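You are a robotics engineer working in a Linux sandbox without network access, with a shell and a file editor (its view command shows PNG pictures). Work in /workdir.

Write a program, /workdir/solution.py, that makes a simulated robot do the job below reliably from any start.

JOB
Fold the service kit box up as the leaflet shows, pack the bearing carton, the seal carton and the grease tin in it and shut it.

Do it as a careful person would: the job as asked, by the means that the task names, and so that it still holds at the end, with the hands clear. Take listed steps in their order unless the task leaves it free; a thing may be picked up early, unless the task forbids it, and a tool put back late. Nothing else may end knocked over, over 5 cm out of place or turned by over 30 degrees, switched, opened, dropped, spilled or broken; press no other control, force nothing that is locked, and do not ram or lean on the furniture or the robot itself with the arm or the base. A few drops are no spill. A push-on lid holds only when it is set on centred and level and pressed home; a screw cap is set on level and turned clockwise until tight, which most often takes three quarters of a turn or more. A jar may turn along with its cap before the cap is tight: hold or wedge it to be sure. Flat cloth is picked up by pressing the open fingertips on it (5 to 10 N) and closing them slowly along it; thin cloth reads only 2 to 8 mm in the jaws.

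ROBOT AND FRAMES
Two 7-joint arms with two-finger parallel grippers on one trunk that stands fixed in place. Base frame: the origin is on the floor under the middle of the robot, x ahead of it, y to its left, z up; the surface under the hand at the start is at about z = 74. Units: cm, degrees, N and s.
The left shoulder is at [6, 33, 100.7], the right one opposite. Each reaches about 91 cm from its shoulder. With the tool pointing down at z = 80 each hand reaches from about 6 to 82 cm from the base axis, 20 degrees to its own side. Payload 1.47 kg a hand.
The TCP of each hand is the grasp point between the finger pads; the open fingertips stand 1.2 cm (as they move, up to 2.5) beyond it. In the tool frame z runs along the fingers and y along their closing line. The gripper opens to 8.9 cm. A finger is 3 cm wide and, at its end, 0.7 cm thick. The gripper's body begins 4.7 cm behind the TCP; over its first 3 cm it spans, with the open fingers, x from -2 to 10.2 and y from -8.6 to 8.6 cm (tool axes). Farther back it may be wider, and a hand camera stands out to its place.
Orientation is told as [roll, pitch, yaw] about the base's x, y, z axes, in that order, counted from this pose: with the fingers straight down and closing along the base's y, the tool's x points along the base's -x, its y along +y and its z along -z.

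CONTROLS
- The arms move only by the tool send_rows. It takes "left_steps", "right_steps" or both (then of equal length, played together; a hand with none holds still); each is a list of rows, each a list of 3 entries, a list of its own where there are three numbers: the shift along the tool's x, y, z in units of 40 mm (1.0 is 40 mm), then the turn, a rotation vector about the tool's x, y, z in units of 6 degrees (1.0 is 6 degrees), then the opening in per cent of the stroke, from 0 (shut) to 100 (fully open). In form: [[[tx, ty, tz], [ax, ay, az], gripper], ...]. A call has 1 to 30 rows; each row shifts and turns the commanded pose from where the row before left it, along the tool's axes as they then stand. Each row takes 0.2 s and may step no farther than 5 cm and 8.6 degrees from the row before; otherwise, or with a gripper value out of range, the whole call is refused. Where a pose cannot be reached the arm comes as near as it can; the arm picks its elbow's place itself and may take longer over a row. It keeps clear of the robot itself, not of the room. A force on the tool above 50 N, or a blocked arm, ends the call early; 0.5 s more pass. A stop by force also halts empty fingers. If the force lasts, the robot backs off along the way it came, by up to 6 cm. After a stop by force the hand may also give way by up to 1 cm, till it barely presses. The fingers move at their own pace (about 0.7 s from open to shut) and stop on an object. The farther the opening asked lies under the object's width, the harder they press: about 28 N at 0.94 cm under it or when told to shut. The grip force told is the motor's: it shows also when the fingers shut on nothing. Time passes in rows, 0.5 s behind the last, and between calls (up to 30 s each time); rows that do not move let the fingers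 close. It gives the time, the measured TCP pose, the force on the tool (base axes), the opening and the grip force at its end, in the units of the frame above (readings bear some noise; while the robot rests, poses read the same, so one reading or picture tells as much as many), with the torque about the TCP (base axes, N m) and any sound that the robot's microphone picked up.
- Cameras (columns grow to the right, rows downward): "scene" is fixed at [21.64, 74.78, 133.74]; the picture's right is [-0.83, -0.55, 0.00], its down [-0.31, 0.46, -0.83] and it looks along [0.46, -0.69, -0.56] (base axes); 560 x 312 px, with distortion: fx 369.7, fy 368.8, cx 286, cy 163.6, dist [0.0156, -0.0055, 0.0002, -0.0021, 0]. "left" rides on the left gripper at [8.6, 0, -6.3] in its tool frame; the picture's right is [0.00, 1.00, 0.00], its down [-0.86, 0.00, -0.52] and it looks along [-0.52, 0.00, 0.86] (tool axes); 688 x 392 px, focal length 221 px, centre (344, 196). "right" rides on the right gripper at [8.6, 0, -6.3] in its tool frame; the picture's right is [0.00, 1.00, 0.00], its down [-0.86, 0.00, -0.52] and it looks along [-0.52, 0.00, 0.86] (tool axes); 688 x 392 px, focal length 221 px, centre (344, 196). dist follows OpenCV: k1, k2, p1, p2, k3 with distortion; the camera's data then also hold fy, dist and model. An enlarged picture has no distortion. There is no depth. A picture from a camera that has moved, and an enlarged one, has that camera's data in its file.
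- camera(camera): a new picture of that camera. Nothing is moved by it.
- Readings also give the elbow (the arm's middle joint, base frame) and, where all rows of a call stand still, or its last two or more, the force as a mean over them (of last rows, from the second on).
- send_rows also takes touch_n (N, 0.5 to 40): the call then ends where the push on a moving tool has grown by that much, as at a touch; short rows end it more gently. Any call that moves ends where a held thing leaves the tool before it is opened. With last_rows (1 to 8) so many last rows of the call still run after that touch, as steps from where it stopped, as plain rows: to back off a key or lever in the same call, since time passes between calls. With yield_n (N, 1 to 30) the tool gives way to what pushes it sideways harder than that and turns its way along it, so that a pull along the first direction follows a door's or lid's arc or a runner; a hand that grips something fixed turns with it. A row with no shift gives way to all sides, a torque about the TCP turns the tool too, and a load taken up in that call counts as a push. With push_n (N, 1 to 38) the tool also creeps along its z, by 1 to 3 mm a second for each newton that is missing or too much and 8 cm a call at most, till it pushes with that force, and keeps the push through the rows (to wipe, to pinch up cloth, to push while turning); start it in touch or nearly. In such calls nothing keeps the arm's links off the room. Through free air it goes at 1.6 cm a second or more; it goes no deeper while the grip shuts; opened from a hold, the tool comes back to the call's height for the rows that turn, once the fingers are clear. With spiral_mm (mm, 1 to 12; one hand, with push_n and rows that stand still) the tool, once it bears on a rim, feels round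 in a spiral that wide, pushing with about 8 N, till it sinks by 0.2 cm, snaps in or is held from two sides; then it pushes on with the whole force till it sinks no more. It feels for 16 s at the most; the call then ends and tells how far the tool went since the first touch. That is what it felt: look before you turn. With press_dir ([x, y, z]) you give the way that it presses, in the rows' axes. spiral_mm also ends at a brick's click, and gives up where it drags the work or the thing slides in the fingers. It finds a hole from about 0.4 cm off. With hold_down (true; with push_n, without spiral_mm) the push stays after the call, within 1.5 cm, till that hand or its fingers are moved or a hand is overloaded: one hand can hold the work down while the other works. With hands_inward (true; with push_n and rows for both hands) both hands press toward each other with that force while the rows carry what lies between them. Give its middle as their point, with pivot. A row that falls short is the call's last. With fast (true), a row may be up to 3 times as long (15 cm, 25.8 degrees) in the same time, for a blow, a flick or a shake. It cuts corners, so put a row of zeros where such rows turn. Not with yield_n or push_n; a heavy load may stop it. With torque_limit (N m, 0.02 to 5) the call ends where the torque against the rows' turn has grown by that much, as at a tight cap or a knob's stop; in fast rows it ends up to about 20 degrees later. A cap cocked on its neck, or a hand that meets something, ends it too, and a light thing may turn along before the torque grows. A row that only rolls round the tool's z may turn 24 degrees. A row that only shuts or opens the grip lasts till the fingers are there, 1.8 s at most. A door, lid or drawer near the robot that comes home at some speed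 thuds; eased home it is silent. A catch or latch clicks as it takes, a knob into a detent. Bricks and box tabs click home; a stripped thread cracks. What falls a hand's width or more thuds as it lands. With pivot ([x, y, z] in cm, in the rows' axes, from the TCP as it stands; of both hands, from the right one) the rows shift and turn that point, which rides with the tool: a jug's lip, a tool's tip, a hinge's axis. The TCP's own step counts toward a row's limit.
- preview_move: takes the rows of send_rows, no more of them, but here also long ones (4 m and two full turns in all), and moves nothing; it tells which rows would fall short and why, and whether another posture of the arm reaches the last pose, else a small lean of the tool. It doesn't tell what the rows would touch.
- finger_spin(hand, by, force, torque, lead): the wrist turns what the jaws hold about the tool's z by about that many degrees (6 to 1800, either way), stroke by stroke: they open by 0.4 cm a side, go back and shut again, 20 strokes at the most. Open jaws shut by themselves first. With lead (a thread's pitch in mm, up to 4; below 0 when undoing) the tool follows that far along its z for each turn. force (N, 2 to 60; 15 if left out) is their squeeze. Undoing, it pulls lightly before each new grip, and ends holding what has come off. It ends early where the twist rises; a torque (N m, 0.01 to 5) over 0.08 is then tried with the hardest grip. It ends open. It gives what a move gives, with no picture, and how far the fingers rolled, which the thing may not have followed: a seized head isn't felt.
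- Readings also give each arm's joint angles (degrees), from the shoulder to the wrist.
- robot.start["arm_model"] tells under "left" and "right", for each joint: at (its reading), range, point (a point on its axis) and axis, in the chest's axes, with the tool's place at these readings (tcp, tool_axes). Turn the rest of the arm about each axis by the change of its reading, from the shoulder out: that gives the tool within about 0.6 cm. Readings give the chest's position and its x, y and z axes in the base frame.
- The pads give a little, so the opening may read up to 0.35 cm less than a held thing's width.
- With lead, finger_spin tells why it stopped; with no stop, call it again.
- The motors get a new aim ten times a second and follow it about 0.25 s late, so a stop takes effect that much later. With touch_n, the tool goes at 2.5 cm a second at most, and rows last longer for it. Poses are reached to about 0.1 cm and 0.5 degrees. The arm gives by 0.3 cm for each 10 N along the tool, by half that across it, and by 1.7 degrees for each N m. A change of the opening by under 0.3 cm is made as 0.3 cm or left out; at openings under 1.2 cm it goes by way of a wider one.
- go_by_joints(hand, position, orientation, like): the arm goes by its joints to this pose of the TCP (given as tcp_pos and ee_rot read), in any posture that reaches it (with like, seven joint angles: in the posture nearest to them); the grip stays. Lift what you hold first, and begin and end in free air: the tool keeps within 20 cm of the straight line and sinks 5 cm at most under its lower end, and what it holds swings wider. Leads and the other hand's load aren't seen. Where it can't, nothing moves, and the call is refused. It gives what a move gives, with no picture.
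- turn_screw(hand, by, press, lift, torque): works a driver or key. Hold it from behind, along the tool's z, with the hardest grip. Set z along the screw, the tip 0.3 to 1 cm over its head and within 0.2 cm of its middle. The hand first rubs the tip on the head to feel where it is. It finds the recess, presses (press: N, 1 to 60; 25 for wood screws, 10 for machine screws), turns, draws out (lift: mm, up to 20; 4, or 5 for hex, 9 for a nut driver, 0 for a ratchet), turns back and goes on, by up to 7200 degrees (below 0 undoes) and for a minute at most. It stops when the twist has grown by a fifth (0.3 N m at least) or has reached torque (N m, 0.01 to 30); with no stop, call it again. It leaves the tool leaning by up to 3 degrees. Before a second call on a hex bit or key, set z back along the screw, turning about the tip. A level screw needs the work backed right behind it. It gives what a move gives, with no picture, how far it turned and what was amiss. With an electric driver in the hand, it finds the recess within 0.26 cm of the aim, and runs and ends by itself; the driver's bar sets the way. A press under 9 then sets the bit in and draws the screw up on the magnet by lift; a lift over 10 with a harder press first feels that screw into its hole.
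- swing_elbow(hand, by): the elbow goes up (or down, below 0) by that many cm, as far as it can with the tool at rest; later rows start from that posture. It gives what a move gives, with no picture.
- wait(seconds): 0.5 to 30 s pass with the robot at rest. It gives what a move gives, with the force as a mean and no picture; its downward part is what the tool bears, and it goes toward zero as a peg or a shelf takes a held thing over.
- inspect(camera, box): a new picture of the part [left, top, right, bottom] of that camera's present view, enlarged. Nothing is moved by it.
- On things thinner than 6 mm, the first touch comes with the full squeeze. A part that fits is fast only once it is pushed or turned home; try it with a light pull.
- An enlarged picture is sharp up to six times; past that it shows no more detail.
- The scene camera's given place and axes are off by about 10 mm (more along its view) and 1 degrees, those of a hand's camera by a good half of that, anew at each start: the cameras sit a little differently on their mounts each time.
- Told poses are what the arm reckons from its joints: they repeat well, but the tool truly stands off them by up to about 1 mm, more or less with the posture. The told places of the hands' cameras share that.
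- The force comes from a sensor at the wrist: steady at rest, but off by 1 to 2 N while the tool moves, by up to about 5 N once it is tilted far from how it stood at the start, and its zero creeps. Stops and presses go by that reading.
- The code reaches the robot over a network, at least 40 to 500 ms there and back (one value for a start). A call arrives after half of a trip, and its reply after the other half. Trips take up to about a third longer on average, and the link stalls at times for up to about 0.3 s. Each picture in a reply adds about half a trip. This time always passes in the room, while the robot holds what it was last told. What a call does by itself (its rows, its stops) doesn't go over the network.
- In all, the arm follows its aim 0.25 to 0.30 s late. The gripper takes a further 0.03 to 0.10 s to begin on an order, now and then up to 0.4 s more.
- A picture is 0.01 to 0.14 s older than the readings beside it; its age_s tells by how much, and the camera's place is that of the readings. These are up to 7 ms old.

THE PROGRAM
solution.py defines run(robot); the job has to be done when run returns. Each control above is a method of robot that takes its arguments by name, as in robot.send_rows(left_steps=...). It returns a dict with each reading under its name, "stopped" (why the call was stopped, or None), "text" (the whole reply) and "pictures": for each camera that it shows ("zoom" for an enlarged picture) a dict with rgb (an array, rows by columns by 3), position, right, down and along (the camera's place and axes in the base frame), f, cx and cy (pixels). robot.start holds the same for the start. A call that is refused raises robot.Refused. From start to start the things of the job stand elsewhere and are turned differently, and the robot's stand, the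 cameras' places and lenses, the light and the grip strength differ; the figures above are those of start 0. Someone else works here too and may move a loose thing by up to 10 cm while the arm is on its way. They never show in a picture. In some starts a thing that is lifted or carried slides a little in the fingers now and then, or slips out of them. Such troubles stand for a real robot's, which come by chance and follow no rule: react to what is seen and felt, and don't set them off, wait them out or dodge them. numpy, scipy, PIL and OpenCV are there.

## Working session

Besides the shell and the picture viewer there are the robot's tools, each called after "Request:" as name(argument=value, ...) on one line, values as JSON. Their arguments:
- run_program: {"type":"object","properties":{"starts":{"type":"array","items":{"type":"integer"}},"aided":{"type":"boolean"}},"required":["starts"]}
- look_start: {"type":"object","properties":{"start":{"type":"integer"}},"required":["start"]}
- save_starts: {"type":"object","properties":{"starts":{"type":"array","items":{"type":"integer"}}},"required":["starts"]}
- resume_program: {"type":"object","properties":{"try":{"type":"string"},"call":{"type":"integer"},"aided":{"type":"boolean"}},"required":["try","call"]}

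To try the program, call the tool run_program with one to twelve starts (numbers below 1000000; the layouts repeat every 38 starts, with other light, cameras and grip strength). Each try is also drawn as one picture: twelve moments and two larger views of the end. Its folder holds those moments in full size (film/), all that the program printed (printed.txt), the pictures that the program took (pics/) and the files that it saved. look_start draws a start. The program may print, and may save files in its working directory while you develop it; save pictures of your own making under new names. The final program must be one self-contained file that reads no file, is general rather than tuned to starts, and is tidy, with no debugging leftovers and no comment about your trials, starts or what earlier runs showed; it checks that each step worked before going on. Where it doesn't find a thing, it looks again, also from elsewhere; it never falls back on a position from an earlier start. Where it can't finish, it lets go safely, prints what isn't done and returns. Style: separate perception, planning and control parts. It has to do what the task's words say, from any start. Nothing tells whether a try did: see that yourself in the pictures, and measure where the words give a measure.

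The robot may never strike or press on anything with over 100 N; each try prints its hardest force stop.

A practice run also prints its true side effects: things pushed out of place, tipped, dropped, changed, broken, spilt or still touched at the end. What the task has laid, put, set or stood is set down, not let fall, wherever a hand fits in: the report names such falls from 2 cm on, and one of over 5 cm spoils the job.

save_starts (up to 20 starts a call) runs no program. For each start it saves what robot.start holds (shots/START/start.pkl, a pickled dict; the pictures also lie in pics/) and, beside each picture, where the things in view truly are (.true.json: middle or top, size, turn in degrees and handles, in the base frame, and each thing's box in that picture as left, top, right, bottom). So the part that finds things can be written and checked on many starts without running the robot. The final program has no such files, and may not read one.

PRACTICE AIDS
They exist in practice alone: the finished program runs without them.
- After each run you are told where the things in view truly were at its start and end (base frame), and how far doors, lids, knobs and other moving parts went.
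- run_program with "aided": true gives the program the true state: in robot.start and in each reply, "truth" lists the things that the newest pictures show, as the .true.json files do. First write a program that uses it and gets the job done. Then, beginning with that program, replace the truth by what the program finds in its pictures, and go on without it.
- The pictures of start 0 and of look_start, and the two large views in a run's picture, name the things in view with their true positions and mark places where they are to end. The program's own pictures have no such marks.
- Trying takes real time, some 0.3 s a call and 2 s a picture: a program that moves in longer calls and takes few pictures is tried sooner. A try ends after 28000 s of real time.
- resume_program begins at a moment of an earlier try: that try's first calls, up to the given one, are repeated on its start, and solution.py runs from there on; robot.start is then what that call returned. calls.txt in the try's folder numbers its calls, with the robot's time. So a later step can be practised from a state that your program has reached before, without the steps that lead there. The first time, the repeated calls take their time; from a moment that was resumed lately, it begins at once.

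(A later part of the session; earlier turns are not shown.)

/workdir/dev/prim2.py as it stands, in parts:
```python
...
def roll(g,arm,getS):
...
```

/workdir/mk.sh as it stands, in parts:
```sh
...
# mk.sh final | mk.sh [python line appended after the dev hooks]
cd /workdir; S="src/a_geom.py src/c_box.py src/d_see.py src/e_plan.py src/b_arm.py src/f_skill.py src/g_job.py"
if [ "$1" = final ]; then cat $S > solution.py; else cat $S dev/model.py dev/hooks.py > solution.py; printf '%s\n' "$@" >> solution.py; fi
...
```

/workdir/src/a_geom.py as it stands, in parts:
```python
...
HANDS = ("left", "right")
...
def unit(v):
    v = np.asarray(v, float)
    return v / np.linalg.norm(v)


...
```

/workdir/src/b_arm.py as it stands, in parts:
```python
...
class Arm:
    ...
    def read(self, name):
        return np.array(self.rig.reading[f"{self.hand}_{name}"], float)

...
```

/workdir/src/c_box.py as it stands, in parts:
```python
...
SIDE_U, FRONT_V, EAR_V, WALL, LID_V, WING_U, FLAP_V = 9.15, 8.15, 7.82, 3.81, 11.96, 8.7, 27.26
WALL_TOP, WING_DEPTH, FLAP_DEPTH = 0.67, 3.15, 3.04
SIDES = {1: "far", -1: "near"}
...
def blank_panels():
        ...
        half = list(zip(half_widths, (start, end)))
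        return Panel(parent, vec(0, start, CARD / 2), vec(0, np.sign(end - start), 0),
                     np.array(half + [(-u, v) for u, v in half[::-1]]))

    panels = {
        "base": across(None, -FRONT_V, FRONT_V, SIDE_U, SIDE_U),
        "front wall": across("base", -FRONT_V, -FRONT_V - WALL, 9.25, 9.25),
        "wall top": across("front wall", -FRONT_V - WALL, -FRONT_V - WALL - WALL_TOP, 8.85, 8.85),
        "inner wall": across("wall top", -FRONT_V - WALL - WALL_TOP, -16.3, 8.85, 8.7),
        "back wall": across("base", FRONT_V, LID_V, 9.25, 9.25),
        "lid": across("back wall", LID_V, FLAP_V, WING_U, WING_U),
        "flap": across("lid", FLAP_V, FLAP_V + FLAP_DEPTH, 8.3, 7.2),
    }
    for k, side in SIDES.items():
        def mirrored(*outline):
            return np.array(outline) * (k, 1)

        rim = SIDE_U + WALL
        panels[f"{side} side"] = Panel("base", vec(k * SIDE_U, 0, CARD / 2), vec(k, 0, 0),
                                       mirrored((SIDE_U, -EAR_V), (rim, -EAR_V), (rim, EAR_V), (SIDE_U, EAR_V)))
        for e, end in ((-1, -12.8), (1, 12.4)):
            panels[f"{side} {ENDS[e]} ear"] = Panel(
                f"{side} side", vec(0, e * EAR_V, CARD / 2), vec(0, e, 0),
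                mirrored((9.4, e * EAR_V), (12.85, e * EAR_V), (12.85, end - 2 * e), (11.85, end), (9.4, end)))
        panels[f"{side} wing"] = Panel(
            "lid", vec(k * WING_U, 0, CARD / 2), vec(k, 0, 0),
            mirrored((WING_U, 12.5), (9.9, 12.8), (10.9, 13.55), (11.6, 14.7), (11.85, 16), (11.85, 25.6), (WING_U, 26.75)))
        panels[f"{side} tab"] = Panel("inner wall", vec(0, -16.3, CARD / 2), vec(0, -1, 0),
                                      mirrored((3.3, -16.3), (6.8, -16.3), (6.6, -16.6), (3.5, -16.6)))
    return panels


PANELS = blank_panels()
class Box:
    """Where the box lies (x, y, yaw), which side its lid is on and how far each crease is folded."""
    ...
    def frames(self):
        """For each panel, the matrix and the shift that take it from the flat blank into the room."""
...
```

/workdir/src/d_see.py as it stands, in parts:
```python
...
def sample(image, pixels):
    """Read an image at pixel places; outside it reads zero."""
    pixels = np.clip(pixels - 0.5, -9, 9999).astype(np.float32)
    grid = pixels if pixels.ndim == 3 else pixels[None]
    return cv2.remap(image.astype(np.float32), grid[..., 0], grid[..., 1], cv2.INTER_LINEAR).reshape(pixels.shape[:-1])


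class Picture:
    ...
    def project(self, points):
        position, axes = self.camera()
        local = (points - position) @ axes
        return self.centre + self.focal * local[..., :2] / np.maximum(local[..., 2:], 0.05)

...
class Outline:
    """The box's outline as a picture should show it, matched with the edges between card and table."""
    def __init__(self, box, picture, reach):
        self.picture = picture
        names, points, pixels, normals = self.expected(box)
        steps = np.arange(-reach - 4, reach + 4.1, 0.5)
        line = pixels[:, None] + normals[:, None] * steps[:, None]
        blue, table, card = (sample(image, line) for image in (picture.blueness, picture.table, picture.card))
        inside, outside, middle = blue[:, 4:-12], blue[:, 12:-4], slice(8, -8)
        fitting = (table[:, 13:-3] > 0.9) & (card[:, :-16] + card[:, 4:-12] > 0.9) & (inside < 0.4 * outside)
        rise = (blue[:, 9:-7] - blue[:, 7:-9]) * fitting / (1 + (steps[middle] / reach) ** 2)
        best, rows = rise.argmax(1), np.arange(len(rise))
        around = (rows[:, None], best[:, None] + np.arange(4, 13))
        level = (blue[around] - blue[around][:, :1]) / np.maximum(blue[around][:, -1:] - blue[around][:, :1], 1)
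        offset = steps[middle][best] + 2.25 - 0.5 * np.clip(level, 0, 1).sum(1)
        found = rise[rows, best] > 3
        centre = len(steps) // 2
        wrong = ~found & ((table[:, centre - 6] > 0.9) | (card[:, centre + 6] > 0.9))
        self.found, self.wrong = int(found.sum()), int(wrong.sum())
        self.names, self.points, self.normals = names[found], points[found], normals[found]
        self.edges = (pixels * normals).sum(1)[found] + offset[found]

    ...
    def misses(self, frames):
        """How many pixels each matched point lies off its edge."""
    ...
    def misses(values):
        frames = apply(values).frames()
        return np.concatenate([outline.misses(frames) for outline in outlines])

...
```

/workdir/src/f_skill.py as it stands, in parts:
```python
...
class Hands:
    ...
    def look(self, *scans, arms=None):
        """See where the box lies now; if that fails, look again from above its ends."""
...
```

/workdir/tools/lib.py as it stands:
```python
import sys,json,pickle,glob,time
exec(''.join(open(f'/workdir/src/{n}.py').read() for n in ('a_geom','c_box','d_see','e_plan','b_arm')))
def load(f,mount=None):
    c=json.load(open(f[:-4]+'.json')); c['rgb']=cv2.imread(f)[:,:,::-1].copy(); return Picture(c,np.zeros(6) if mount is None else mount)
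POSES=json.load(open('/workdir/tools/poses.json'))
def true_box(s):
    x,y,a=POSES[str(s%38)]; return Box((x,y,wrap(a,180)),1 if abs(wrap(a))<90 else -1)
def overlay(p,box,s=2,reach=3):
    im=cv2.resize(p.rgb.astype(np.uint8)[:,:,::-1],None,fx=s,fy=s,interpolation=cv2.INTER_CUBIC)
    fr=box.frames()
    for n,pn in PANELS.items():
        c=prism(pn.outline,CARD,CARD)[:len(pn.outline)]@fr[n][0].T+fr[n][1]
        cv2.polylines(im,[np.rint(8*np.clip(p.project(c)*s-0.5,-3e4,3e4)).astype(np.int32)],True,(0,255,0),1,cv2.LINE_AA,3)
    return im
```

```bash
cd /workdir && cat src/f_skill.py
```

```text
# ======================================================================
# Control: what the hands do to the box and the things
# ======================================================================

HOVER = TABLE + 12.0


class Hands:
    """Both hands and their cameras. One hand works from the box's front end, the other from its lid end."""

    def __init__(self, robot):
        self.rig, self.eyes = Rig(robot), Eyes(robot)
        self.arms = list(self.rig.arms.values())
        self.front = self.back = self.bench = None

    @property
    def box(self):
        return self.eyes.box

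    def other(self, arm):
        return self.front if arm is self.back else self.back

    # ------------------------------------------------------------------ looking

    def survey(self):
        """Find the blank, the things and the free table, from several places."""
        eyes = self.eyes
        pictures = list(eyes.pictures)
        for trial in range(3):
            if not eyes.find_blank(pictures):
                pictures = self.view_table(46 + 6 * trial, 22, (-1, 0))
                eyes.find_blank(pictures)
            self.back, self.front = self.arms[::self.box.lid_side]
            for height, turned in ((28, False), (18, True)):
                for arm, v in ((self.front, -12), (self.back, 26)):
                    x, y, z = self.box.point(-5, v, height)
                    arm.travel(vec(np.clip(x, 36, 60), arm.side * max(arm.side * y, 8), z),
                               tool_axes(-UP, vec(0, arm.side, 0) if turned else vec(1, 0, 0)))
                pictures += eyes.take()
            if eyes.find_blank(pictures):
                break
            pictures = list(eyes.pictures)
        else:
            raise Trouble("the blank was not found")
        pictures += self.view_table(44, 36, (-1, 0))
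        eyes.map_table(pictures)
        self.bench = Bench(eyes.clear, eyes.edge)

    def view_table(self, x, y, camera):
        """Pictures from high above both ends of the table."""
        for arm in self.arms:
            arm.let_go()
            arm.rise(TABLE + 28, STROKE)
            arm.travel(vec(x, arm.side * y, TABLE + 28), tool_axes(-UP, vec(camera[0], arm.side * camera[1], 0)))
        return self.eyes.take()

    def look(self, *scans, arms=None):
        """See where the box lies now; if that fails, look again from above its ends."""
        self.eyes.take([arm.hand for arm in arms or self.arms])
        if self.eyes.follow_box(scans):
            return
        for height in (20, 28):
            for arm in self.arms:
                if not arm.way_out:
                    self.park(arm, height)
            self.eyes.take()
            if self.eyes.follow_box(scans):
                return
        raise Trouble("the box does not look as it should")

    def find(self, kind):
        """Where a thing lies now; if the newest pictures do not show it, look from elsewhere."""
        found = find_thing(kind, self.eyes.pictures)
        for view in ((44, 36, (-1, 0)), (46, 16, (0, 1)), (58, 30, (1, 0)), (58, 20, (-1, 0))):
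            found = found or find_thing(kind, self.view_table(*view))
        if not found:
            raise Trouble(f"the {kind.name} was not found")
        self.eyes.things[kind.name] = found
        return found

    # ------------------------------------------------------------------ getting there

    def park(self, arm, height=20):
        """Wait beyond the hand's own end of the box, looking at it."""
        e = 1 if arm is self.back else -1
        spot = vec(np.clip(self.box.origin[0], 38, 56), arm.side * max(24, arm.side * self.box.point(0, 6 + 26 * e)[1]), TABLE + height)
        arm.let_go()
        if np.linalg.norm(arm.aim[0] - spot) > 3 or arm.aim[1][1, 0] * arm.side < 0.95:
            arm.rise(HOVER + 2, STROKE)
            arm.travel(spot, tool_axes(-UP, vec(0, arm.side, 0)))

    def step_back(self, arm, v, height=15):
        """Draw a hand back over the middle line of the box, without turning it."""
        arm.let_go(6)
        lifted = vec(*arm.aim[0][:2], max(arm.aim[0][2], TABLE + 10))
        arm.follow([(lifted, arm.aim[1])] + between((lifted, arm.aim[1]), (self.box.point(0, v, height), arm.aim[1], STROKE)))

    def approach(self, arm, pose_at, height=HOVER):
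        """Bring a hand over a pose at the box. Unless the box is held, look once more: it may have moved."""
        arm.let_go()
        for _ in range(3):
            position, axes, opening = pose_at(self.box)
            arm.rise(height, opening)
            arm.travel(vec(*position[:2], max(position[2] + 5, height)), axes)
            if not self.other(arm).way_out:
                self.look()
            pose = pose_at(self.box)
            if np.linalg.norm(pose[0] - position) < 2.5:
                return pose
        raise Trouble("the box keeps moving")

    def hold(self, arm, spot, lean, newtons, camera=None):
        """Pin the card down at a spot with the shut fingertips."""
        if arm.duty == spot:
            return
        self.park(self.other(arm))
        pose = self.approach(arm, lambda box: pressing(box, spot, lean, camera or (0, np.sign(lean[1]))))
        arm.sweep(arm.line(raised(pose, 0.7), 5))
        arm.touch(-UP * 1.6)
        arm.press_down(newtons, self.box.point(*spot))
        arm.duty = spot
        self.look()

    def pinch(self, arm, pose_at, upright_at=None):
        """Take a wall between the fingers. pose_at(box, opening) gives the pose."""
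        pose = self.approach(arm, lambda box: pose_at(box, 4.0), TABLE + 10)
        arm.sweep(arm.line(raised(pose, 3.5), 3) + between(raised(pose, 3.5), pose, rows=4))
        arm.way_out = [(upright_at or pose_at)(self.box, opening) for opening in (0.0, 0.0, 0.0, 1.0, 2.5, 4.0, 4.0)]
        arm.follow(arm.line(pose_at(self.box, 0.0), 6))
        if not 0.1 < arm.width < 1.5:
            raise Trouble("the wall is not between the fingers")

    # ------------------------------------------------------------------ moving the blank

    def drag(self, goal):
        """Slide the box over the table under the fingertips of both hands."""
        u = np.clip(self.bench.edge + 4 - min(self.box.point(0, v)[0] for v in (-3, 20)), -5, 0)
        grips = {self.front: ((u, -3, CARD), (0, -0.25), (0, -1)), self.back: ((u, 20, CARD), (0, 0.25), (0, 1))}
        for arm in sorted(grips, key=lambda arm: arm.side * (arm.aim[0][1] - self.box.point(*grips[arm][0])[1])):
            position, axes, _ = pressing(self.box, *grips[arm])
            arm.rise(HOVER, 0.0)
            arm.travel(vec(*position[:2], HOVER), axes)
        before = self.box
        self.look()
        if np.abs(self.box.place - before.place).max() > 3:
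            return
        for arm, grip in grips.items():
            arm.sweep(arm.line(raised(pressing(self.box, *grip), 0.7), 4))
            arm.touch(-UP * 1.6)
            arm.press_down(9, self.box.point(*grip[0]), stay=False)
        box = self.box
        boxes = [box.at(place) for place in self.bench.slide(box, goal)]

        def riding(pose, to):
            rotation = to.axes @ box.axes.T
            return (to.origin + rotation @ (pose[0] - box.origin), rotation @ pose[1]) + tuple(pose[2:])

        stopped = self.rig.together({arm: [riding(arm.aim, to) for to in boxes] for arm in grips})
        for arm in grips:
            arm.way_out = [raised(arm.aim, 0.5), raised(arm.aim, 1.0)]
            arm.let_go(12)
        if not stopped:
            self.eyes.box = boxes[-1]
        self.look()

    # ------------------------------------------------------------------ breaking a crease

    def heave(self, arm, push=9.0, end=45.0, tilt=4.0, opening=5.0):
        """With the far side pinned, lever the whole blank up by its near edge, held by friction."""
        def crease_at(box):
            return Crease(box.point(SIDE_U, 0), box.direction(1, 0), box.direction(0, -1), 2 * SIDE_U + WALL)

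        def finger(q):
            return crease.grip(q, -tilt, opening, -opening / 2)

        def arc(angle, give):
            along, across = vec(cos(angle), -sin(angle)), vec(sin(angle), cos(angle))
            q = crease.on(angle, length, CARD / 2 - corner - 0.01) + give * along
            return arm.loaded(finger(q), -crease.direction(push * along + 1.2 * min(1, angle / 12) * across), crease.point(q))

        def pushing(angle):
            return (unloaded - arm.force) @ crease.direction((cos(angle), -sin(angle)))

        crease, corner = crease_at(self.box), TIP_THICKNESS * sin(tilt)
        length = crease.length
        self.approach(arm, lambda box: finger((-length - 0.7, 0)))
        arm.sweep(arm.line(finger((-length - 0.7, corner + 1)), 4))
        unloaded = arm.force
        arm.sweep(arm.line(finger((-length - 0.7, corner - 0.1)), 4))
        crease.origin[2] = arm.tip[2] - arm.width / 2 * sin(tilt) - corner
        for s in np.arange(-0.5, 1.0, 0.2):
            arm.sweep(arm.line(finger((s - length, corner + 0.01)), 2))
            if pushing(0) > 1.5:
                break
        crease.origin += crease.inward * (crease.section(arm.tip)[0] - arm.width / 2 * cos(tilt) + length)
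        give = 0.0
        for _ in range(4):
            arm.sweep(arm.line(arc(0, give), 4))
            if abs(push - pushing(0)) < 1:
                break
            give += np.clip((push - pushing(0)) * 0.05, -0.3, 0.3)
        angles = np.r_[0, 1.5, 4, 7, 10, 13, 16, 20, np.arange(25, end, 5), end]
        for start, stop in zip(angles, angles[1:]):
            arm.sweep([arc(angle, give) for angle in np.linspace(start, stop, 7)[1:]])
            if pushing(stop) < 0.3:
                arm.shift(-crease.inward * 2.5 + UP * 2, 3)
                return
            give += np.clip((push - pushing(stop)) * 0.04, -0.15, 0.15)
        way = [arc(angle, give * angle / end) for angle in np.linspace(end, 8, 24)[1:]]
        arm.follow(way + between(way[-1], (way[-1][0] - crease.inward * 2.5, way[-1][1]), rows=6))

    def tip_over(self, arm, name, degrees, lift=0.0):
        """With a panel pinned by the other hand, turn the pinched box about that panel's crease."""
        panel, start = PANELS[name], arm.aim
        centre, axis = self.box.point(*panel.hinge), np.cross(UP, self.box.direction(*panel.outward))

        def arc(first, last):
            return [raised(swung(start, centre, axis, angle), lift * sin(angle))
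                    for angle in np.linspace(first, last, int(abs(last - first) / 2.2) + 2)[1:]]

        arm.follow(arc(0, degrees))
        reached = np.degrees(np.linalg.norm(rotvec(start[1].T @ arm.aim[1])))
        self.other(arm).let_go()
        arm.follow(arc(reached, 0))
        arm.let_go(7)

    # ------------------------------------------------------------------ folding

    def lift(self, arm, name, newtons, tilt=15.0, opening=5.0):
        """Raise a panel whose edge already stands off the table upright, on a slanted fingertip."""
        crease, rest = crease_of(self.box, name), self.box.angles[name]
        length, face = crease.length, vec(-sin(tilt), cos(tilt))

        def finger(q):
            return crease.grip(q, -tilt, opening, -opening / 2)

        depth = min(1.0, (crease.on(rest, length)[1] - TIP_THICKNESS * sin(tilt) - 0.05) / cos(tilt))
        start = crease.on(rest, length) - face * depth - (0.7, 0)
        self.approach(arm, lambda box: finger(start))
        way = arm.line(finger(start + (0, 1.5)), 4) + between(finger(start + (0, 1.5)), finger(start), rows=3)
        for angle in np.r_[rest, rest, np.arange(rest + 3, 90, 4), 90]:
            late = np.clip((angle - 45) / (45 - tilt), 0, 1)
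            slope = (tilt + 14) * (1 - late) + (90 - angle) * late
            force = newtons * min(1, (angle - rest + 1) / 12) / sin(slope + angle) * (1 + 0.15 * late)
            q = (crease.on(angle, length) - face * (depth * (1 - late) + 0.8 * late) if angle < 90 - tilt
                 else crease.on(angle, length - 0.8))
            way.append(arm.loaded(finger(q), -force * crease.direction((cos(slope), sin(slope))), crease.point(q)))
        arm.follow(way)
        arm.shift(-crease.inward * 3 + UP * 1.5, 3)

    def overbend(self, arm, name, peak, newtons=0.0, seconds=0.0):
        """Fold a raised panel inward past upright, and if asked press it flat for a while."""
        crease, rest = crease_of(self.box, name), min(self.box.angles[name], 85)
        top = crease.length - 0.6
        start = crease.prod(crease.on(rest, top) - (1.0, 0))
        self.approach(arm, lambda box: start, TABLE + 8)
        way = [crease.prod(crease.on(angle, np.interp(angle, (110, 150), (top, top - 0.2))))
               for angle in np.r_[np.arange(rest, peak, 8), peak]]
        arm.sweep(arm.line(start, 4) + way)
        for _ in range(8):
            felt = arm.force[2]
            if not newtons or felt > newtons - 2:
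                break
            there = vec(*way[-1][0][:2], arm.pose[0][2] - 0.25 * (felt < 12)), way[-1][1]
            arm.follow(arm.line(arm.loaded(there, min(newtons, felt + 14) * UP, arm.tip), 4))
        if seconds:
            self.rig.call("wait", seconds=seconds)
        arm.follow(arm.line(way[-1], 3) + way[::-1] + [start, raised(start, 3)])

    def fold_ear(self, arm, k, e, start, peak, back_to):
        """Sweep an ear inward from outside while the other hand has its side."""
        first = self.approach(arm, lambda box: behind_ear(box, k, e, start, 1.2), TABLE + 10)
        arm.sweep(arm.line(raised(first, 3), 3) + between(raised(first, 3), first, rows=4))
        arm.follow([behind_ear(self.box, k, e, angle) for angle in np.r_[np.arange(start, peak, 8), peak]])
        last = behind_ear(self.box, k, e, back_to)
        arm.follow([behind_ear(self.box, k, e, angle) for angle in np.arange(peak, back_to, -10)]
                   + [raised(last, z) for z in (0, 1, 2, 3, 4)])

    def hook_front(self, arm, degrees):
        """Push the front wall upright and bend its upper part over the ears."""
        crease, rest = crease_of(self.box, "front wall"), self.box.angles["front wall"]
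        start = crease.prod(crease.on(rest, 7.3) - (1.2, 0))
        self.approach(arm, lambda box: start)
        way = [crease.prod(crease.on(angle, 7.3)) for angle in np.r_[np.arange(rest, 90, 8), 90]]
        for angle in np.r_[np.arange(8, degrees, 8), degrees]:
            q = vec(0, WALL) + crease.on(90 + angle, 3.6)
            way.append(arm.loaded(crease.prod(q), -5 * crease.direction((cos(angle), -sin(angle))), crease.point(q)))
        arm.follow(arm.line(start, 4) + way)
        arm.follow(way[-2::-2] + [start, raised(start, 3)])

    def roll_front(self, arm):
        """Hold the front wall up with one finger and roll the inner wall down inside with the other."""
        crease, angles = crease_of(self.box, "front wall"), self.box.angles
        rest, bent = angles["front wall"], np.clip(angles["wall top"] + angles["inner wall"] - 10, 25, 80)
        wide = 8.6 * vec(cos(58), sin(58))

        def inner(total):
            top = min(90, bent + 10 + (total - bent - 10) * 0.7)
            return vec(0, WALL) + WALL_TOP * vec(sin(top), cos(top)) + crease.on(90 + total, 3.0)

        outer = crease.on(rest, 3.2) - (1.0, 0)
        start = crease.span(outer, outer + wide)
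        back = (start[0] - 7 * start[1][:, 2],) + start[1:]
        self.approach(arm, lambda box: back)
        way = [crease.span(crease.on(angle, 3.2), crease.on(angle, 3.2) + wide) for angle in np.linspace(rest, 90, 9)]
        arm.sweep(arm.line(back, 4) + between(back, start, rows=6) + way)
        arm.follow(arm.line(crease.span(crease.on(90, 3.2), inner(bent)), 6))
        arm.follow([crease.span((-0.15, min(np.interp(total, (bent, 90, 130), (3.3, 2.0, 1.6)), inner(total)[1])), inner(total))
                    for total in np.arange(bent, 136, 5)])
        for s, z in ((3.2, 1.3), (2.9, 0.55), (2.4, 0.5), (2.0, 0.65), (1.6, 0.8), (1.2, 0.85), (0.8, 0.85), (0.3, 0.85)):
            arm.follow(arm.line(crease.span((-0.1, z), (s, z)), 3))
        arm.follow([crease.span((outer, 0.6), (s, 0.6)) for outer, s in ((-0.3, 1.3),) * 3 + ((-1.5, 2.5),) * 3])
        arm.shift(UP * 6)

    def seat_front(self, arm):
        """Press on the rolled wall till its tabs are in their slots; gives the height of its top."""
        crease = crease_of(self.box, "front wall")
        arm.sweep(arm.line(self.approach(arm, lambda box: crease.grip((0.6, 4.8))), 4))
        for z in np.arange(4.2, 2.6, -0.2):
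            arm.follow(arm.line(crease.grip((0.6, z)), 2))
            if arm.force[2] > 21:
                break
        height = arm.tip[2] - TABLE
        arm.shift(UP * 6, 4)
        return height

    # ------------------------------------------------------------------ moving the things

    def transfer(self, kind, goal_at, goal_yaw=None):
        """Carry a thing low over the table to a goal and set it down; tells whether it stayed in the hand."""
        thing, width = self.find(kind), kind.width
        others = [other for name, other in self.eyes.things.items() if name != kind.name]
        for _ in range(4):
            goal = goal_at(thing, others)
            arm, yaw, lean, way = plan_transfer(self.arms, self.bench, self.box, thing, others, goal, goal_yaw)
            if arm.side * self.other(arm).aim[0][1] > -20:
                self.park(self.other(arm))
            grab = holding(thing.foot, yaw, lean, width)
            arm.rise(HOVER + 5, STROKE)
            arm.travel(grab[0] + UP * 13, grab[1])
            self.eyes.take([arm.hand])
            before, thing = thing, self.find(kind)
            if np.linalg.norm(arm.aim[0] - grab[0] - UP * 13) < 0.5 and np.linalg.norm((thing.foot - before.foot)[:2]) < 1.5:
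                break
        else:
            return False
        yaw += 0 if kind.round else wrap(thing.yaw - yaw, 90)
        floor = CARD * (outside(self.box.local(thing.foot), BLANK) < -2)
        foot, end_yaw = vec(*thing.foot[:2], TABLE + floor), yaw if goal_yaw is None else goal_yaw
        grab = holding(foot, yaw, lean, width)[:2]
        arm.sweep(arm.line(raised(grab, 3) + (width + 2,), 4))
        if arm.follow(arm.line(raised(grab, 0.1), 8), touch_n=6.0) or arm.follow([grab + (width - 0.6,)] * 5):
            arm.shift(UP * 10)
            return False
        route = [holding(vec(*foot[:2], foot[2] + z), yaw, lean, width)[:2] for z in np.linspace(0.3, way[0][2] - foot[2], 4)]
        route += [holding(point, np.interp(i, (1, 8), (yaw, end_yaw)), lean, width)[:2] for i, point in enumerate(way)]
        route += [holding(way[-1], end_yaw, lean, width)[:2]] * 2
        route += between(route[-1], holding(goal + UP * 1.3, end_yaw, lean, width)[:2], rows=4)
        kept = abs(arm.width - width) < 0.5 and not arm.follow(route, heed_grip=True) and arm.width > width - 0.45
        arm.touch(-UP * (arm.tip[2] - TABLE - TIP_HALF_WIDTH * sin(lean) - 0.05), 2.5, 0.2)
        arm.follow([arm.aim + (width + 0.9,)] * 4)
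        arm.shift(UP * 13, 5)
        return kept

    # ------------------------------------------------------------------ shutting

    def shut_lid(self):
        """Bring the lid over, tuck its flap in behind the front wall and press it down."""
        front, back = self.front, self.back
        self.park(back)
        rim = 0, -8.3, 4.1
        pose = self.approach(front, lambda box: tips_at(box.point(*rim), leaning(box, (0, -0.3), (0, -1)), 0.0, -0.9))
        front.sweep(front.line(raised(pose, 0.7), 4))
        front.touch(-UP * 1.5)
        front.press_down(22, self.box.point(*rim))
        box = self.box
        wall, lid = box.angles["back wall"], max(box.angles["lid"], 0)

        def on_lid(angle):
            return behind_lid(box, 91, angle, 5, 25)

        def flap_pusher(v):
            return tips_at(box.point(0, v, 4.4), leaning(box, (0, 0), (0, -1)), 0.0, -TIP_HALF_WIDTH)

        first = behind_lid(box, wall, lid, 14, 55, 1.5)
        out = (first[0] - 5 * first[1][:, 2] + box.direction(0, 3),) + first[1:]
        back.rise(HOVER, 0.0)
        back.travel(*raised(out, 5)[:2])
        way = back.line(out) + between(out, first)
        way += [behind_lid(box, angle, lid, np.interp(angle, (40, 90), (14, 10)), 55) for angle in np.linspace(wall, 90, 20)]
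        way += between(way[-1], behind_lid(box, 90, lid, 5, 55), rows=6)
        way += [behind_lid(box, 93, angle - 3, 5, np.interp(angle, (0, 60), (55, 25))) for angle in np.linspace(lid, 60, 20)]
        back.sweep(way)
        back.way_out = [raised(on_lid(60), 3)]
        front.let_go(0.1)
        front.shift(box.direction(0, -3.5))
        front.sweep(front.line(flap_pusher(-10.5)))
        back.sweep([on_lid(angle) for angle in np.linspace(60, 75, 6)])
        front.sweep(front.line(flap_pusher(-7.0), 14))
        front.way_out = [raised(flap_pusher(-10), 1)]
        angle, v = 75, -7.0
        while back.tip[2] - TABLE > 5.2:
            if back.force[2] < 16 and angle < 105:
                angle += 4
                back.sweep([on_lid(angle)] * 3)
            elif v < -6.0:
                v, angle = v + 0.3, 77
                back.sweep([on_lid(angle)] * 3)
                front.sweep(front.line(flap_pusher(v), 3))
            else:
                raise Trouble("the flap does not go in")
        front.let_go(5)
        for angle in range(90, 112, 4):
            back.follow([on_lid(angle)] * 3)
            if back.force[2] > 12:
                break
        back.way_out = []
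        back.shift(UP * 1.5, 6)
        back.shift(UP * 12, 6)
```

```bash
cd /workdir && ls runs | tail -5; ls runs/059*; ls runs/059*/pics | head -60; head -40 runs/059*/calls.txt; cat runs/059*/printed.txt | head -80
```

```text
055_start33
056_start33
057_start33
058_start33
059_start33
calls.txt
film
film.png
look0022.pkl
look0033.pkl
look0043.pkl
look0054.pkl
look0064.pkl
look0075.pkl
look0085.pkl
look0096.pkl
look0101.pkl
look0107.pkl
look0137.pkl
look0141.pkl
look0147.pkl
look0154.pkl
look0166.pkl
look0177.pkl
pics
printed.txt
solution.py
table.pkl
000_left.json
000_left.png
000_right.json
000_right.png
000_scene.json
000_scene.png
004_left.json
004_left.png
005_right.json
005_right.png
009_left.json
009_left.png
010_right.json
010_right.png
016_left.json
016_left.png
017_right.json
017_right.png
026_left.json
026_left.png
027_right.json
027_right.png
040_left.json
040_left.png
041_right.json
041_right.png
053_left.json
053_left.png
054_right.json
054_right.png
066_left.json
066_left.png
067_right.json
067_right.png
079_left.json
079_left.png
080_right.json
080_right.png
092_left.json
092_left.png
093_right.json
093_right.png
104_left.json
104_left.png
105_right.json
105_right.png
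117_left.json
117_left.png
118_right.json
118_right.png
123_left.json
123_left.png
124_right.json
124_right.png
130_left.json
130_left.png
131_right.json
131_right.png
164_left.json
164_left.png
1 4.8 s go_by_joints
2 8.7 s go_by_joints
3 8.8 s camera
4 9.0 s camera
5 11.7 s go_by_joints
6 14.3 s go_by_joints
7 14.4 s camera
8 14.6 s camera
9 17.9 s send_rows
10 20.1 s go_by_joints
11 21.5 s send_rows
12 23.6 s go_by_joints
13 23.7 s camera
14 23.9 s camera
15 27.3 s go_by_joints
16 29.6 s go_by_joints
17 31.2 s send_rows
18 33.2 s go_by_joints
19 34.9 s send_rows
20 36.4 s go_by_joints
21 36.5 s camera
22 36.6 s camera
23 38.4 s send_rows
24 39.9 s send_rows
25 41.3 s send_rows
26 43.6 s send_rows
27 45.1 s send_rows
28 46.5 s send_rows
29 51.2 s send_rows
30 53.1 s send_rows
31 54.9 s send_rows
32 55.0 s camera
33 55.2 s camera
34 57.2 s send_rows
35 59.2 s go_by_joints
36 60.8 s send_rows
37 62.0 s go_by_joints
38 64.4 s send_rows
39 65.8 s go_by_joints
40 67.5 s send_rows
== find the blank @0 t=0.0
survey [53.2 -4.5 -6.8] 1 [-0.04 -0.07 -0.2 ] edge 33.5 goal [53.  -5.5  0. ] [-0.69  0.08  0.23 -0.15  0.05 -0.45] [-0.22 -0.13 -0.34 -0.07  0.02  0.23] ('b', array([0., 0.])) ('s', array([0.3, 0.2])) ('g', array([ 0.1, -0.3]))
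== fold the sides up @14 t=23.6
  look@22  (239, 31) [-0.1  -0.33 -0.56]
  look@33  (262, 31) [-0.04 -0.32 -0.08]
drag@33  |  [51.8 -5.7 -4. ]
  look@43  (226, 44) [-0.08 -0.33 -0.39]
  look@54  (259, 31) [-0.04 -0.3  -0.06]
drag@54  |  [51.9 -5.7 -3.1]
  look@64  (239, 30) [-0.1  -0.33 -0.44]
  look@75  (261, 27) [-0.02 -0.31  0.16]
drag@75  |  [52.1 -5.6 -2.5]
  look@85  (234, 42) [-0.1  -0.35 -0.3 ]
  look@96  (262, 26) [-0.03 -0.32 -0.11]
drag@96  |  [52.3 -5.6 -1.9]
heave@129  | fS=8 fW=2 
  look@137  (408, 16) [ 0.03 -0.05 -0.03] fS=17/14
lift@151 fS 5  | fS=42 
  look@154  (185, 28) [-0.1  -0.02  0.01] fS=38/42
overbend@163 fS 150 28 12  | fS=96 
  look@166  (154, 45) [ 0.02 -0.05  0.15] fS=51/96
overbend@174 fS 150 38 28  | fS=97 
  look@177  (154, 49) [-0.01 -0.03 -0.12] fS=50/97
Stopped: the far side does not stay up. Not done: fold the sides up.
end fS=97 fFE=-45 fBE=-45 cpu 11
```

```bash
cd /workdir && cat > tools/ov.py <<'EOF'
# ov.py run look... : overlay of the stored estimate (or truth with t) on that look's pictures
exec(open('/workdir/tools/lib.py').read())
def rundir(run):
    if '_' in str(run): return f'/workdir/runs/{run}'
    return glob.glob(f'/workdir/runs/{int(run):03d}_*')[0]
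def getlook(run,n):
    d=rundir(run); f=f'{d}/look{int(n):04d}.pkl'
    L=pickle.load(open(f,'rb')); place,ls,angles,mounts,things,tp,ta,scans,k=L[:9]
    fs=sorted((x for x in glob.glob(d+'/pics/*.png') if 'scene' not in x and '000_' not in x.split('/')[-1][:4]),key=lambda x:int(x.split('/')[-1].split('_')[0]))
    if len(L)>9: m=L[9]
    else: m=sum(1 for l in open(d+'/calls.txt') if l.split()[-1]=='camera' and int(l.split()[0])<=int(n))
    fs=fs[:m][-k:]
    P=[load(x,mounts['left' if 'left' in x else 'right']) for x in fs]
    return Box(place,ls,angles),(None if tp is None else Box(tp,ls,{a:(0 if np.isnan(b) else b) for a,b in ta.items()})),P,scans
if __name__=='__main__':
    rows=[]
    for a in sys.argv[2:]:
        b,t,P,_=getlook(sys.argv[1],a.rstrip('t')); ims=[overlay(p,t if a.endswith('t') else b,1) for p in P]
        rows.append(np.hstack(ims+[ims[0]*0]*(2-len(ims))))
    cv2.imwrite('/workdir/v/m.png',np.vstack(rows))
EOF
python3 tools/ov.py 59 33t 166t 154t
```

```text
(no output)
```

View /workdir/v/m.png

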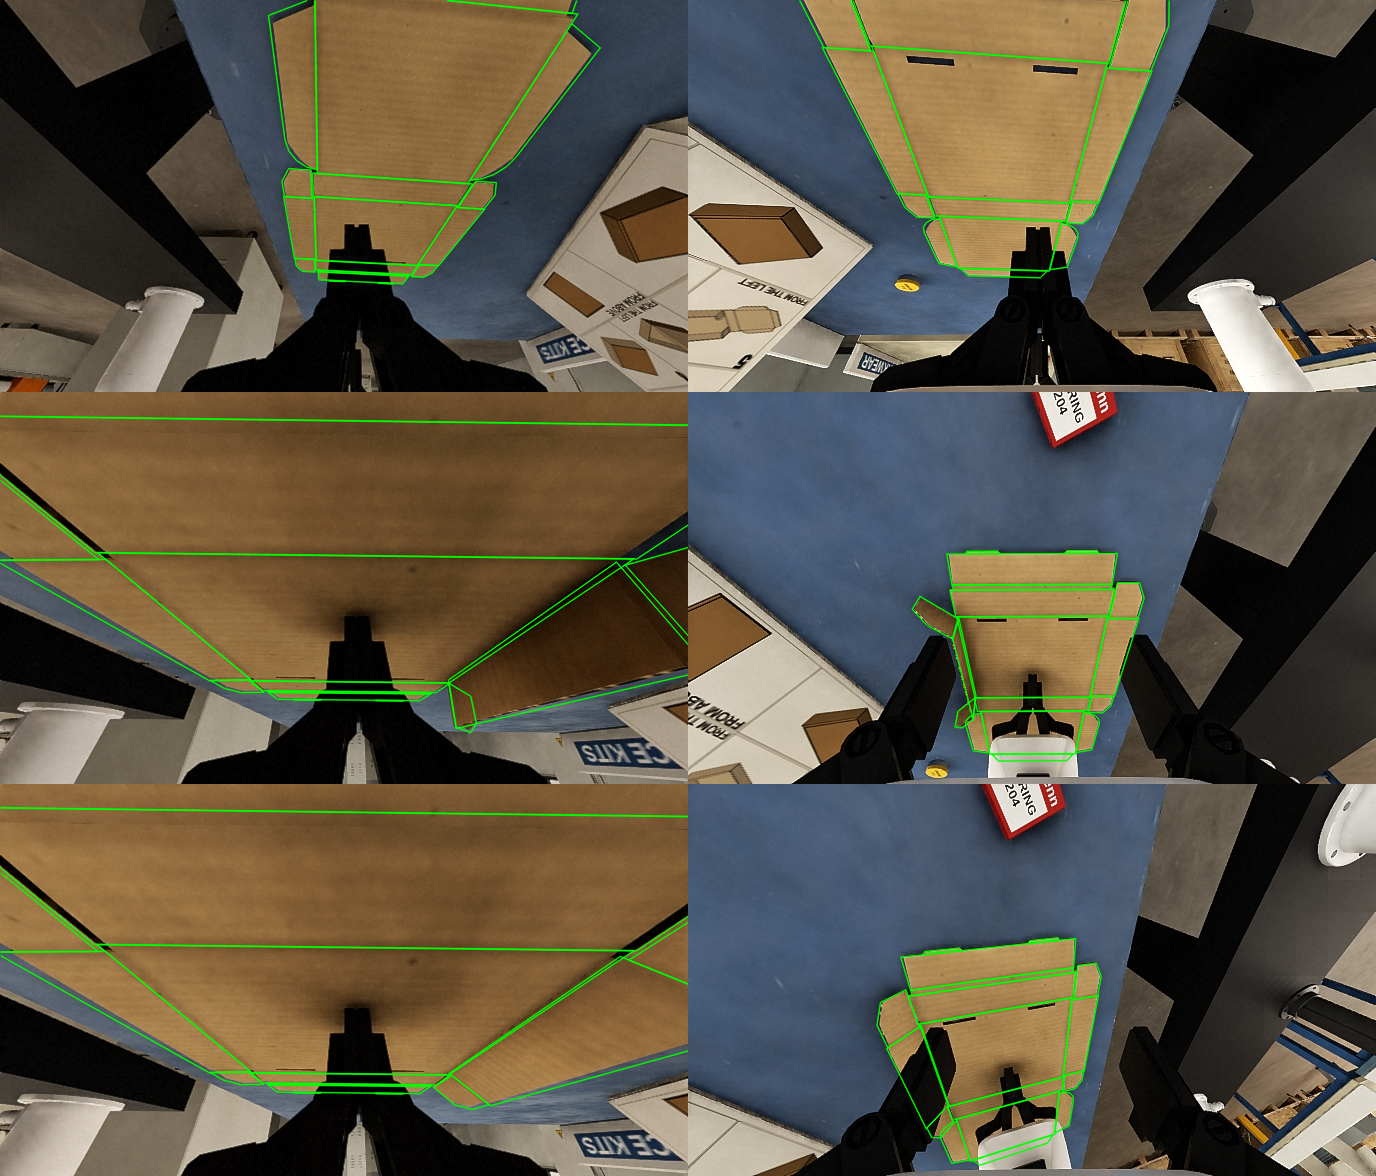

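```bash
cd /workdir && cat > /tmp/w.py <<'EOF'
exec(open('/workdir/tools/ov.py').read().split("if __name__")[0])
ims=[]
for n in (33,22):
  b,t,P,_=getlook(59,n)
  for p in P:
    us=np.arange(-15,15,0.04); vs=np.arange(-18,32,0.04)
    U,V=np.meshgrid(us,vs)
    W=t.origin+np.dstack([U,V,np.full_like(U,0.3)])@t.axes.T
    px=p.project(W)
    im=np.dstack([sample(p.rgb[...,c],px) for c in (2,1,0)]).astype(np.uint8)
    for pn in PANELS.values():
        cv2.polylines(im,[np.rint((pn.outline-(-15,-18))/0.04).astype(np.int32)],True,(0,255,0),1)
    ims.append(im)
cv2.imwrite('/workdir/v/m.png',np.hstack(ims[:2]))
EOF
python3 /tmp/w.py
```

```text
(no output)
```

View /workdir/v/m.png

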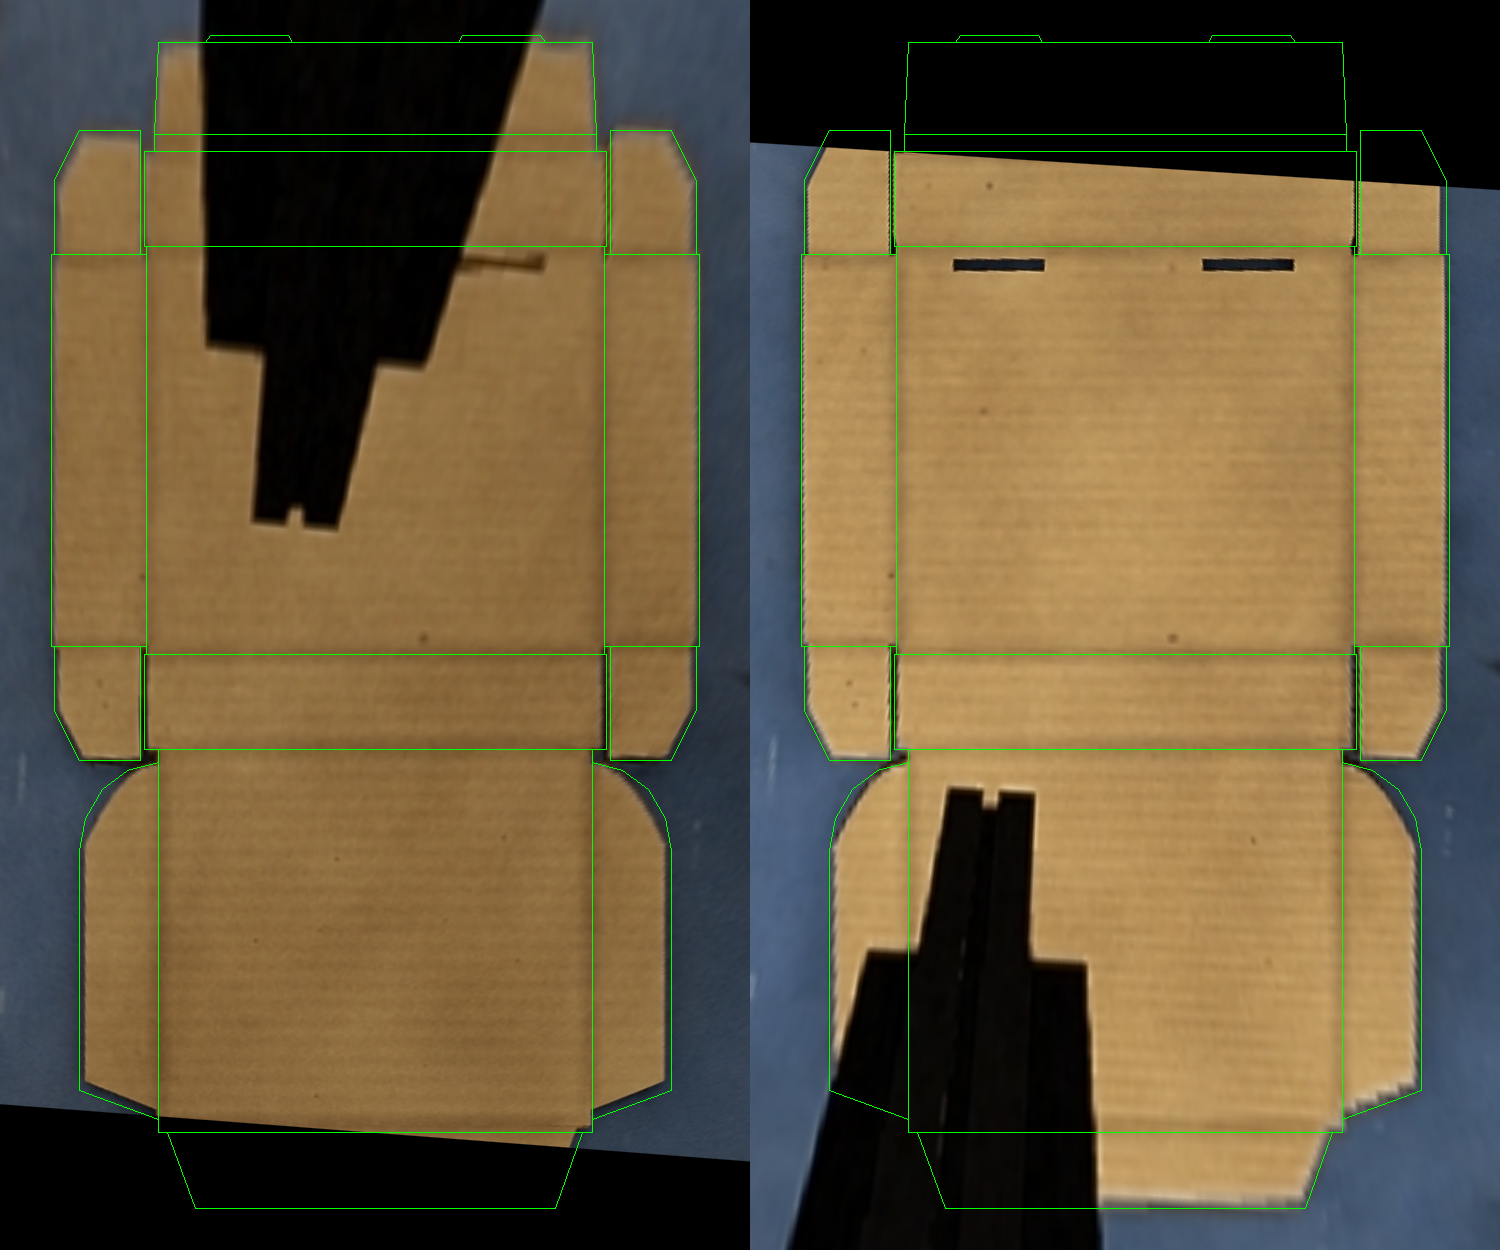

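```bash
cd /workdir && cat > /tmp/ba.py <<'EOF'
exec(open('/workdir/tools/ov.py').read().split("if __name__")[0])
import scipy.sparse as sp
from scipy.sparse.linalg import lsqr
# groups: (pictures list with box, mounts)
G=[]
for s in range(38):
    m={h:np.zeros(6) for h in HANDS}
    P=[load(f'/workdir/shots/{s}/pics/000_{h}.png',m[h]) for h in HANDS]
    G.append((m,[(p,h,true_box(s)) for p,h in zip(P,HANDS)]))
m={h:np.zeros(6) for h in HANDS}; d=rundir(59); L=[]
for f in ['000_left','000_right','004_left','005_right','009_left','010_right','016_left','017_right']:
    h=f.split('_')[1]; L.append((load(f'{d}/pics/{f}.png',m[h]),h,true_box(33)))
for n in (22,33,43,54,96):
    b,t,P,_=getlook(59,n)
    for p,h in zip(P,HANDS): p.mount=m[h]; L.append((p,h,t))
G.append((m,L))
def segof(name,pt):
    o=PANELS[name].outline; a=o; b=np.roll(o,-1,0)
    t=np.clip(((pt[:2]-a)*(b-a)).sum(1)/((b-a)**2).sum(1),0,1); i=np.argmin(np.linalg.norm(a+(b-a)*t[:,None]-pt[:2],axis=1))
    n=unit((b[i]-a[i])[::-1]*(1,-1)); n*=np.sign(n@(a[i]-o.mean(0)))
    key=name.replace('far ','').replace('near ','')+str(tuple(np.round(np.abs((a[i]+b[i])/2)*(1,np.sign((a[i]+b[i])[1])),1).tolist()))
    return key,n
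for m,L in G:
    for reach in (14,10,6,3,3):
        O=[(Outline(b,p,reach),h,b) for p,h,b in L]
        def mis(x):
            m['left'][:]=x[:6]; m['right'][:]=x[6:]
            return np.concatenate([o.misses(b.frames()) for o,h,b in O]+[x/0.6])
        r=least_squares(mis,np.r_[m['left'],m['right']],loss='soft_l1',f_scale=1.0,max_nfev=8); mis(r.x)
keys={};rows=[];cols=[];vals=[];rhs=[];k=0
NM=12*len(G)
for gi,(m,L) in enumerate(G):
    for p,h,b in L:
        o=Outline(b,p,5); fr=b.frames(); e=o.misses(fr)
        if not len(e): continue
        J=[]
        for j in range(6):
            m[h][j]+=1e-3; J.append((o.misses(fr)-e)/1e-3); m[h][j]-=1e-3
        J=np.array(J).T; sg=[segof(n,pt) for n,pt in zip(o.names,o.points)]
        p0=o.points.copy(); o.points=p0+1e-3*np.array([[*n,0] for _,n in sg]); D=(o.misses(fr)-e)/1e-3
        for i in range(len(e)):
            for j in range(6): rows.append(k);cols.append(12*gi+6*(h=='right')+j);vals.append(J[i,j])
            rows.append(k);cols.append(NM+1+keys.setdefault(sg[i][0],len(keys)));vals.append(D[i])
            rows.append(k);cols.append(NM);vals.append(1.0)
            rhs.append(-e[i]);k+=1
nd=k
for gi,(m,L) in enumerate(G):
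    for j,v in enumerate(np.r_[m['left'],m['right']]): rows.append(k);cols.append(12*gi+j);vals.append(3/0.5);rhs.append(-3*v/0.5);k+=1
A=sp.csr_matrix((vals,(rows,cols))); rhs=np.array(rhs); w=np.ones(k)
for it in range(8):
    Aw=A.multiply(w[:,None]).tocsr(); x=np.linalg.solve((Aw.T@Aw).toarray()+1e-3*np.eye(A.shape[1]),Aw.T@(w*rhs)); r=A@x-rhs; w[:nd]=1/np.sqrt(1+(r[:nd]/0.5)**2)
print('rms',np.median(np.abs(r[:nd])),'px bias',x[NM]); cnt=np.bincount(np.array(cols))
for kk,i in sorted(keys.items()): print(kk,round(x[NM+1+i],2),cnt[NM+1+i])
M=np.array([np.r_[m['left'],m['right']] for m,L in G])+x[:NM].reshape(-1,12); print(M[:-1].mean(0).round(2),M[:-1].std(0).round(2)); print(M[-1].round(2))
EOF
time python3 /tmp/ba.py
```

```text
rms 0.28456251443574343 px bias 0.5409270681712443
back ear(10.6, 12.4) -0.06 232
back ear(12.4, 11.4) -0.11 483
back ear(12.8, 9.1) -0.11 658
flap(0.0, 30.3) -0.11 1627
flap(7.8, 28.8) -0.13 671
front ear(10.6, -12.8) -0.05 610
front ear(12.4, -11.8) -0.11 450
front ear(12.8, -9.3) -0.11 646
front wall(0.0, -12.0) 0.95 1
inner wall(0.0, -16.3) 0.01 1776
inner wall(8.8, -14.5) -0.07 894
lid(0.0, 27.3) 0.19 34
lid(8.7, 19.6) 0.19 59
side(13.0, 0.0) -0.04 4337
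tab(5.0, -16.6) -0.02 780
wing(10.3, 26.2) -0.22 675
wing(10.4, 13.2) -0.37 79
wing(11.2, 14.1) -0.41 341
wing(11.7, 15.4) -0.24 332
wing(11.8, 20.8) -0.16 2402
[-0.07 -0.03 -0.14  0.02 -0.06 -0.04  0.05  0.07  0.08 -0.07 -0.04  0.05] [0.27 0.2  0.57 0.18 0.28 0.23 0.34 0.27 0.5  0.26 0.28 0.24]
[-0.59  0.09  0.09 -0.14 -0.08 -0.5  -0.3  -0.08 -0.39 -0.02  0.09  0.26]
real	0m33.449s
user	0m33.853s
sys	0m1.254s
```

```bash
cd /workdir && python3 - <<'EOF'
import re
p='src/c_box.py'; s=open(p).read()
s=s.replace('0.67, 3.15, 3.04','0.67, 3.0, 2.93')
s=s.replace('-16.3, 8.85, 8.7)','-16.3, 8.8, 8.62)').replace('FLAP_DEPTH, 8.3, 7.2)','FLAP_DEPTH, 8.16, 7.1)')
s=s.replace('rim = SIDE_U + WALL','rim = 12.92').replace('((-1, -12.8), (1, 12.4))','((-1, -12.75), (1, 12.34))')
s=s.replace('(12.85, e * EAR_V), (12.85, end - 2 * e), (11.85, end)','(12.74, e * EAR_V), (12.74, end - 2 * e), (11.75, end)')
s=s.replace('(WING_U, 12.5), (9.9, 12.8), (10.9, 13.55), (11.6, 14.7), (11.85, 16), (11.85, 25.6), (WING_U, 26.75)','(WING_U, 12.6), (9.75, 13.1), (10.6, 13.85), (11.3, 14.85), (11.7, 16.1), (11.7, 25.4), (WING_U, 26.53)')
open(p,'w').write(s)
p='src/d_see.py'; s=open(p).read()
s=s.replace('+ 2.25 - 0.5 * np.clip','+ 1.7 - 0.5 * np.clip')
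open(p,'w').write(s)
EOF
python3 /tmp/ba.py; grep -n "WING_DEPTH\|FLAP_DEPTH" src/*.py; grep -n "3.15\|3.04" dev/prim*.py dev/f*.py | head
```

```text
rms 0.292728767296382 px bias -0.2177506629550621
back ear(10.6, 12.3) 0.02 306
back ear(12.2, 11.3) 0.01 483
back ear(12.7, 9.1) 0.0 659
flap(0.0, 30.2) 0.01 1564
flap(7.6, 28.7) 0.0 674
front ear(10.6, -12.8) 0.03 459
front ear(12.2, -11.8) -0.0 451
front ear(12.7, -9.3) 0.0 646
front wall(0.0, -12.0) 0.98 3
inner wall(0.0, -16.3) 0.06 1778
inner wall(8.7, -14.5) 0.0 900
lid(0.0, 27.3) 0.22 44
lid(8.7, 19.6) 0.18 98
side(12.9, 0.0) 0.01 4351
tab(5.0, -16.6) 0.02 776
wing(10.2, 13.5) 0.04 127
wing(10.2, 26.0) -0.0 678
wing(11.0, 14.4) -0.05 343
wing(11.5, 15.5) -0.01 336
wing(11.7, 20.8) -0.01 2269
[-0.06 -0.02 -0.17  0.01 -0.06 -0.03  0.05  0.08  0.08 -0.07 -0.03  0.05] [0.26 0.2  0.56 0.17 0.27 0.22 0.33 0.27 0.51 0.27 0.28 0.23]
[-0.58  0.09  0.12 -0.13 -0.09 -0.52 -0.3  -0.09 -0.37 -0.05  0.09  0.3 ]
src/c_box.py:12:WALL_TOP, WING_DEPTH, FLAP_DEPTH = 0.67, 3.0, 2.93
src/c_box.py:32:        "flap": across("lid", FLAP_V, FLAP_V + FLAP_DEPTH, 8.16, 7.1),
src/e_plan.py:45:    along, camera, length = {"side": ((0, -3), (0, -1), WALL), "wing": ((0, 22), (0, 1), WING_DEPTH),
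src/e_plan.py:46:                             "wall": ((0, 0), (1, 0), 8.15), "flap": ((0, 0), (1, 0), FLAP_DEPTH)}[name.split()[-1]]
dev/prim2.py:36:def wing(g,k,v=20,L=3.15,d=1,cam=1):
dev/prim3.py:1:def flap(g,L=3.04,cam=1):
dev/f3.py:6:    for a,f in ((125,5),(140,8),(152,11),(163,15),(172,20)): overbend(g,F,side(g,-1,-2),'LS',a,f,('LFE','LBE','FW','BW'))
```

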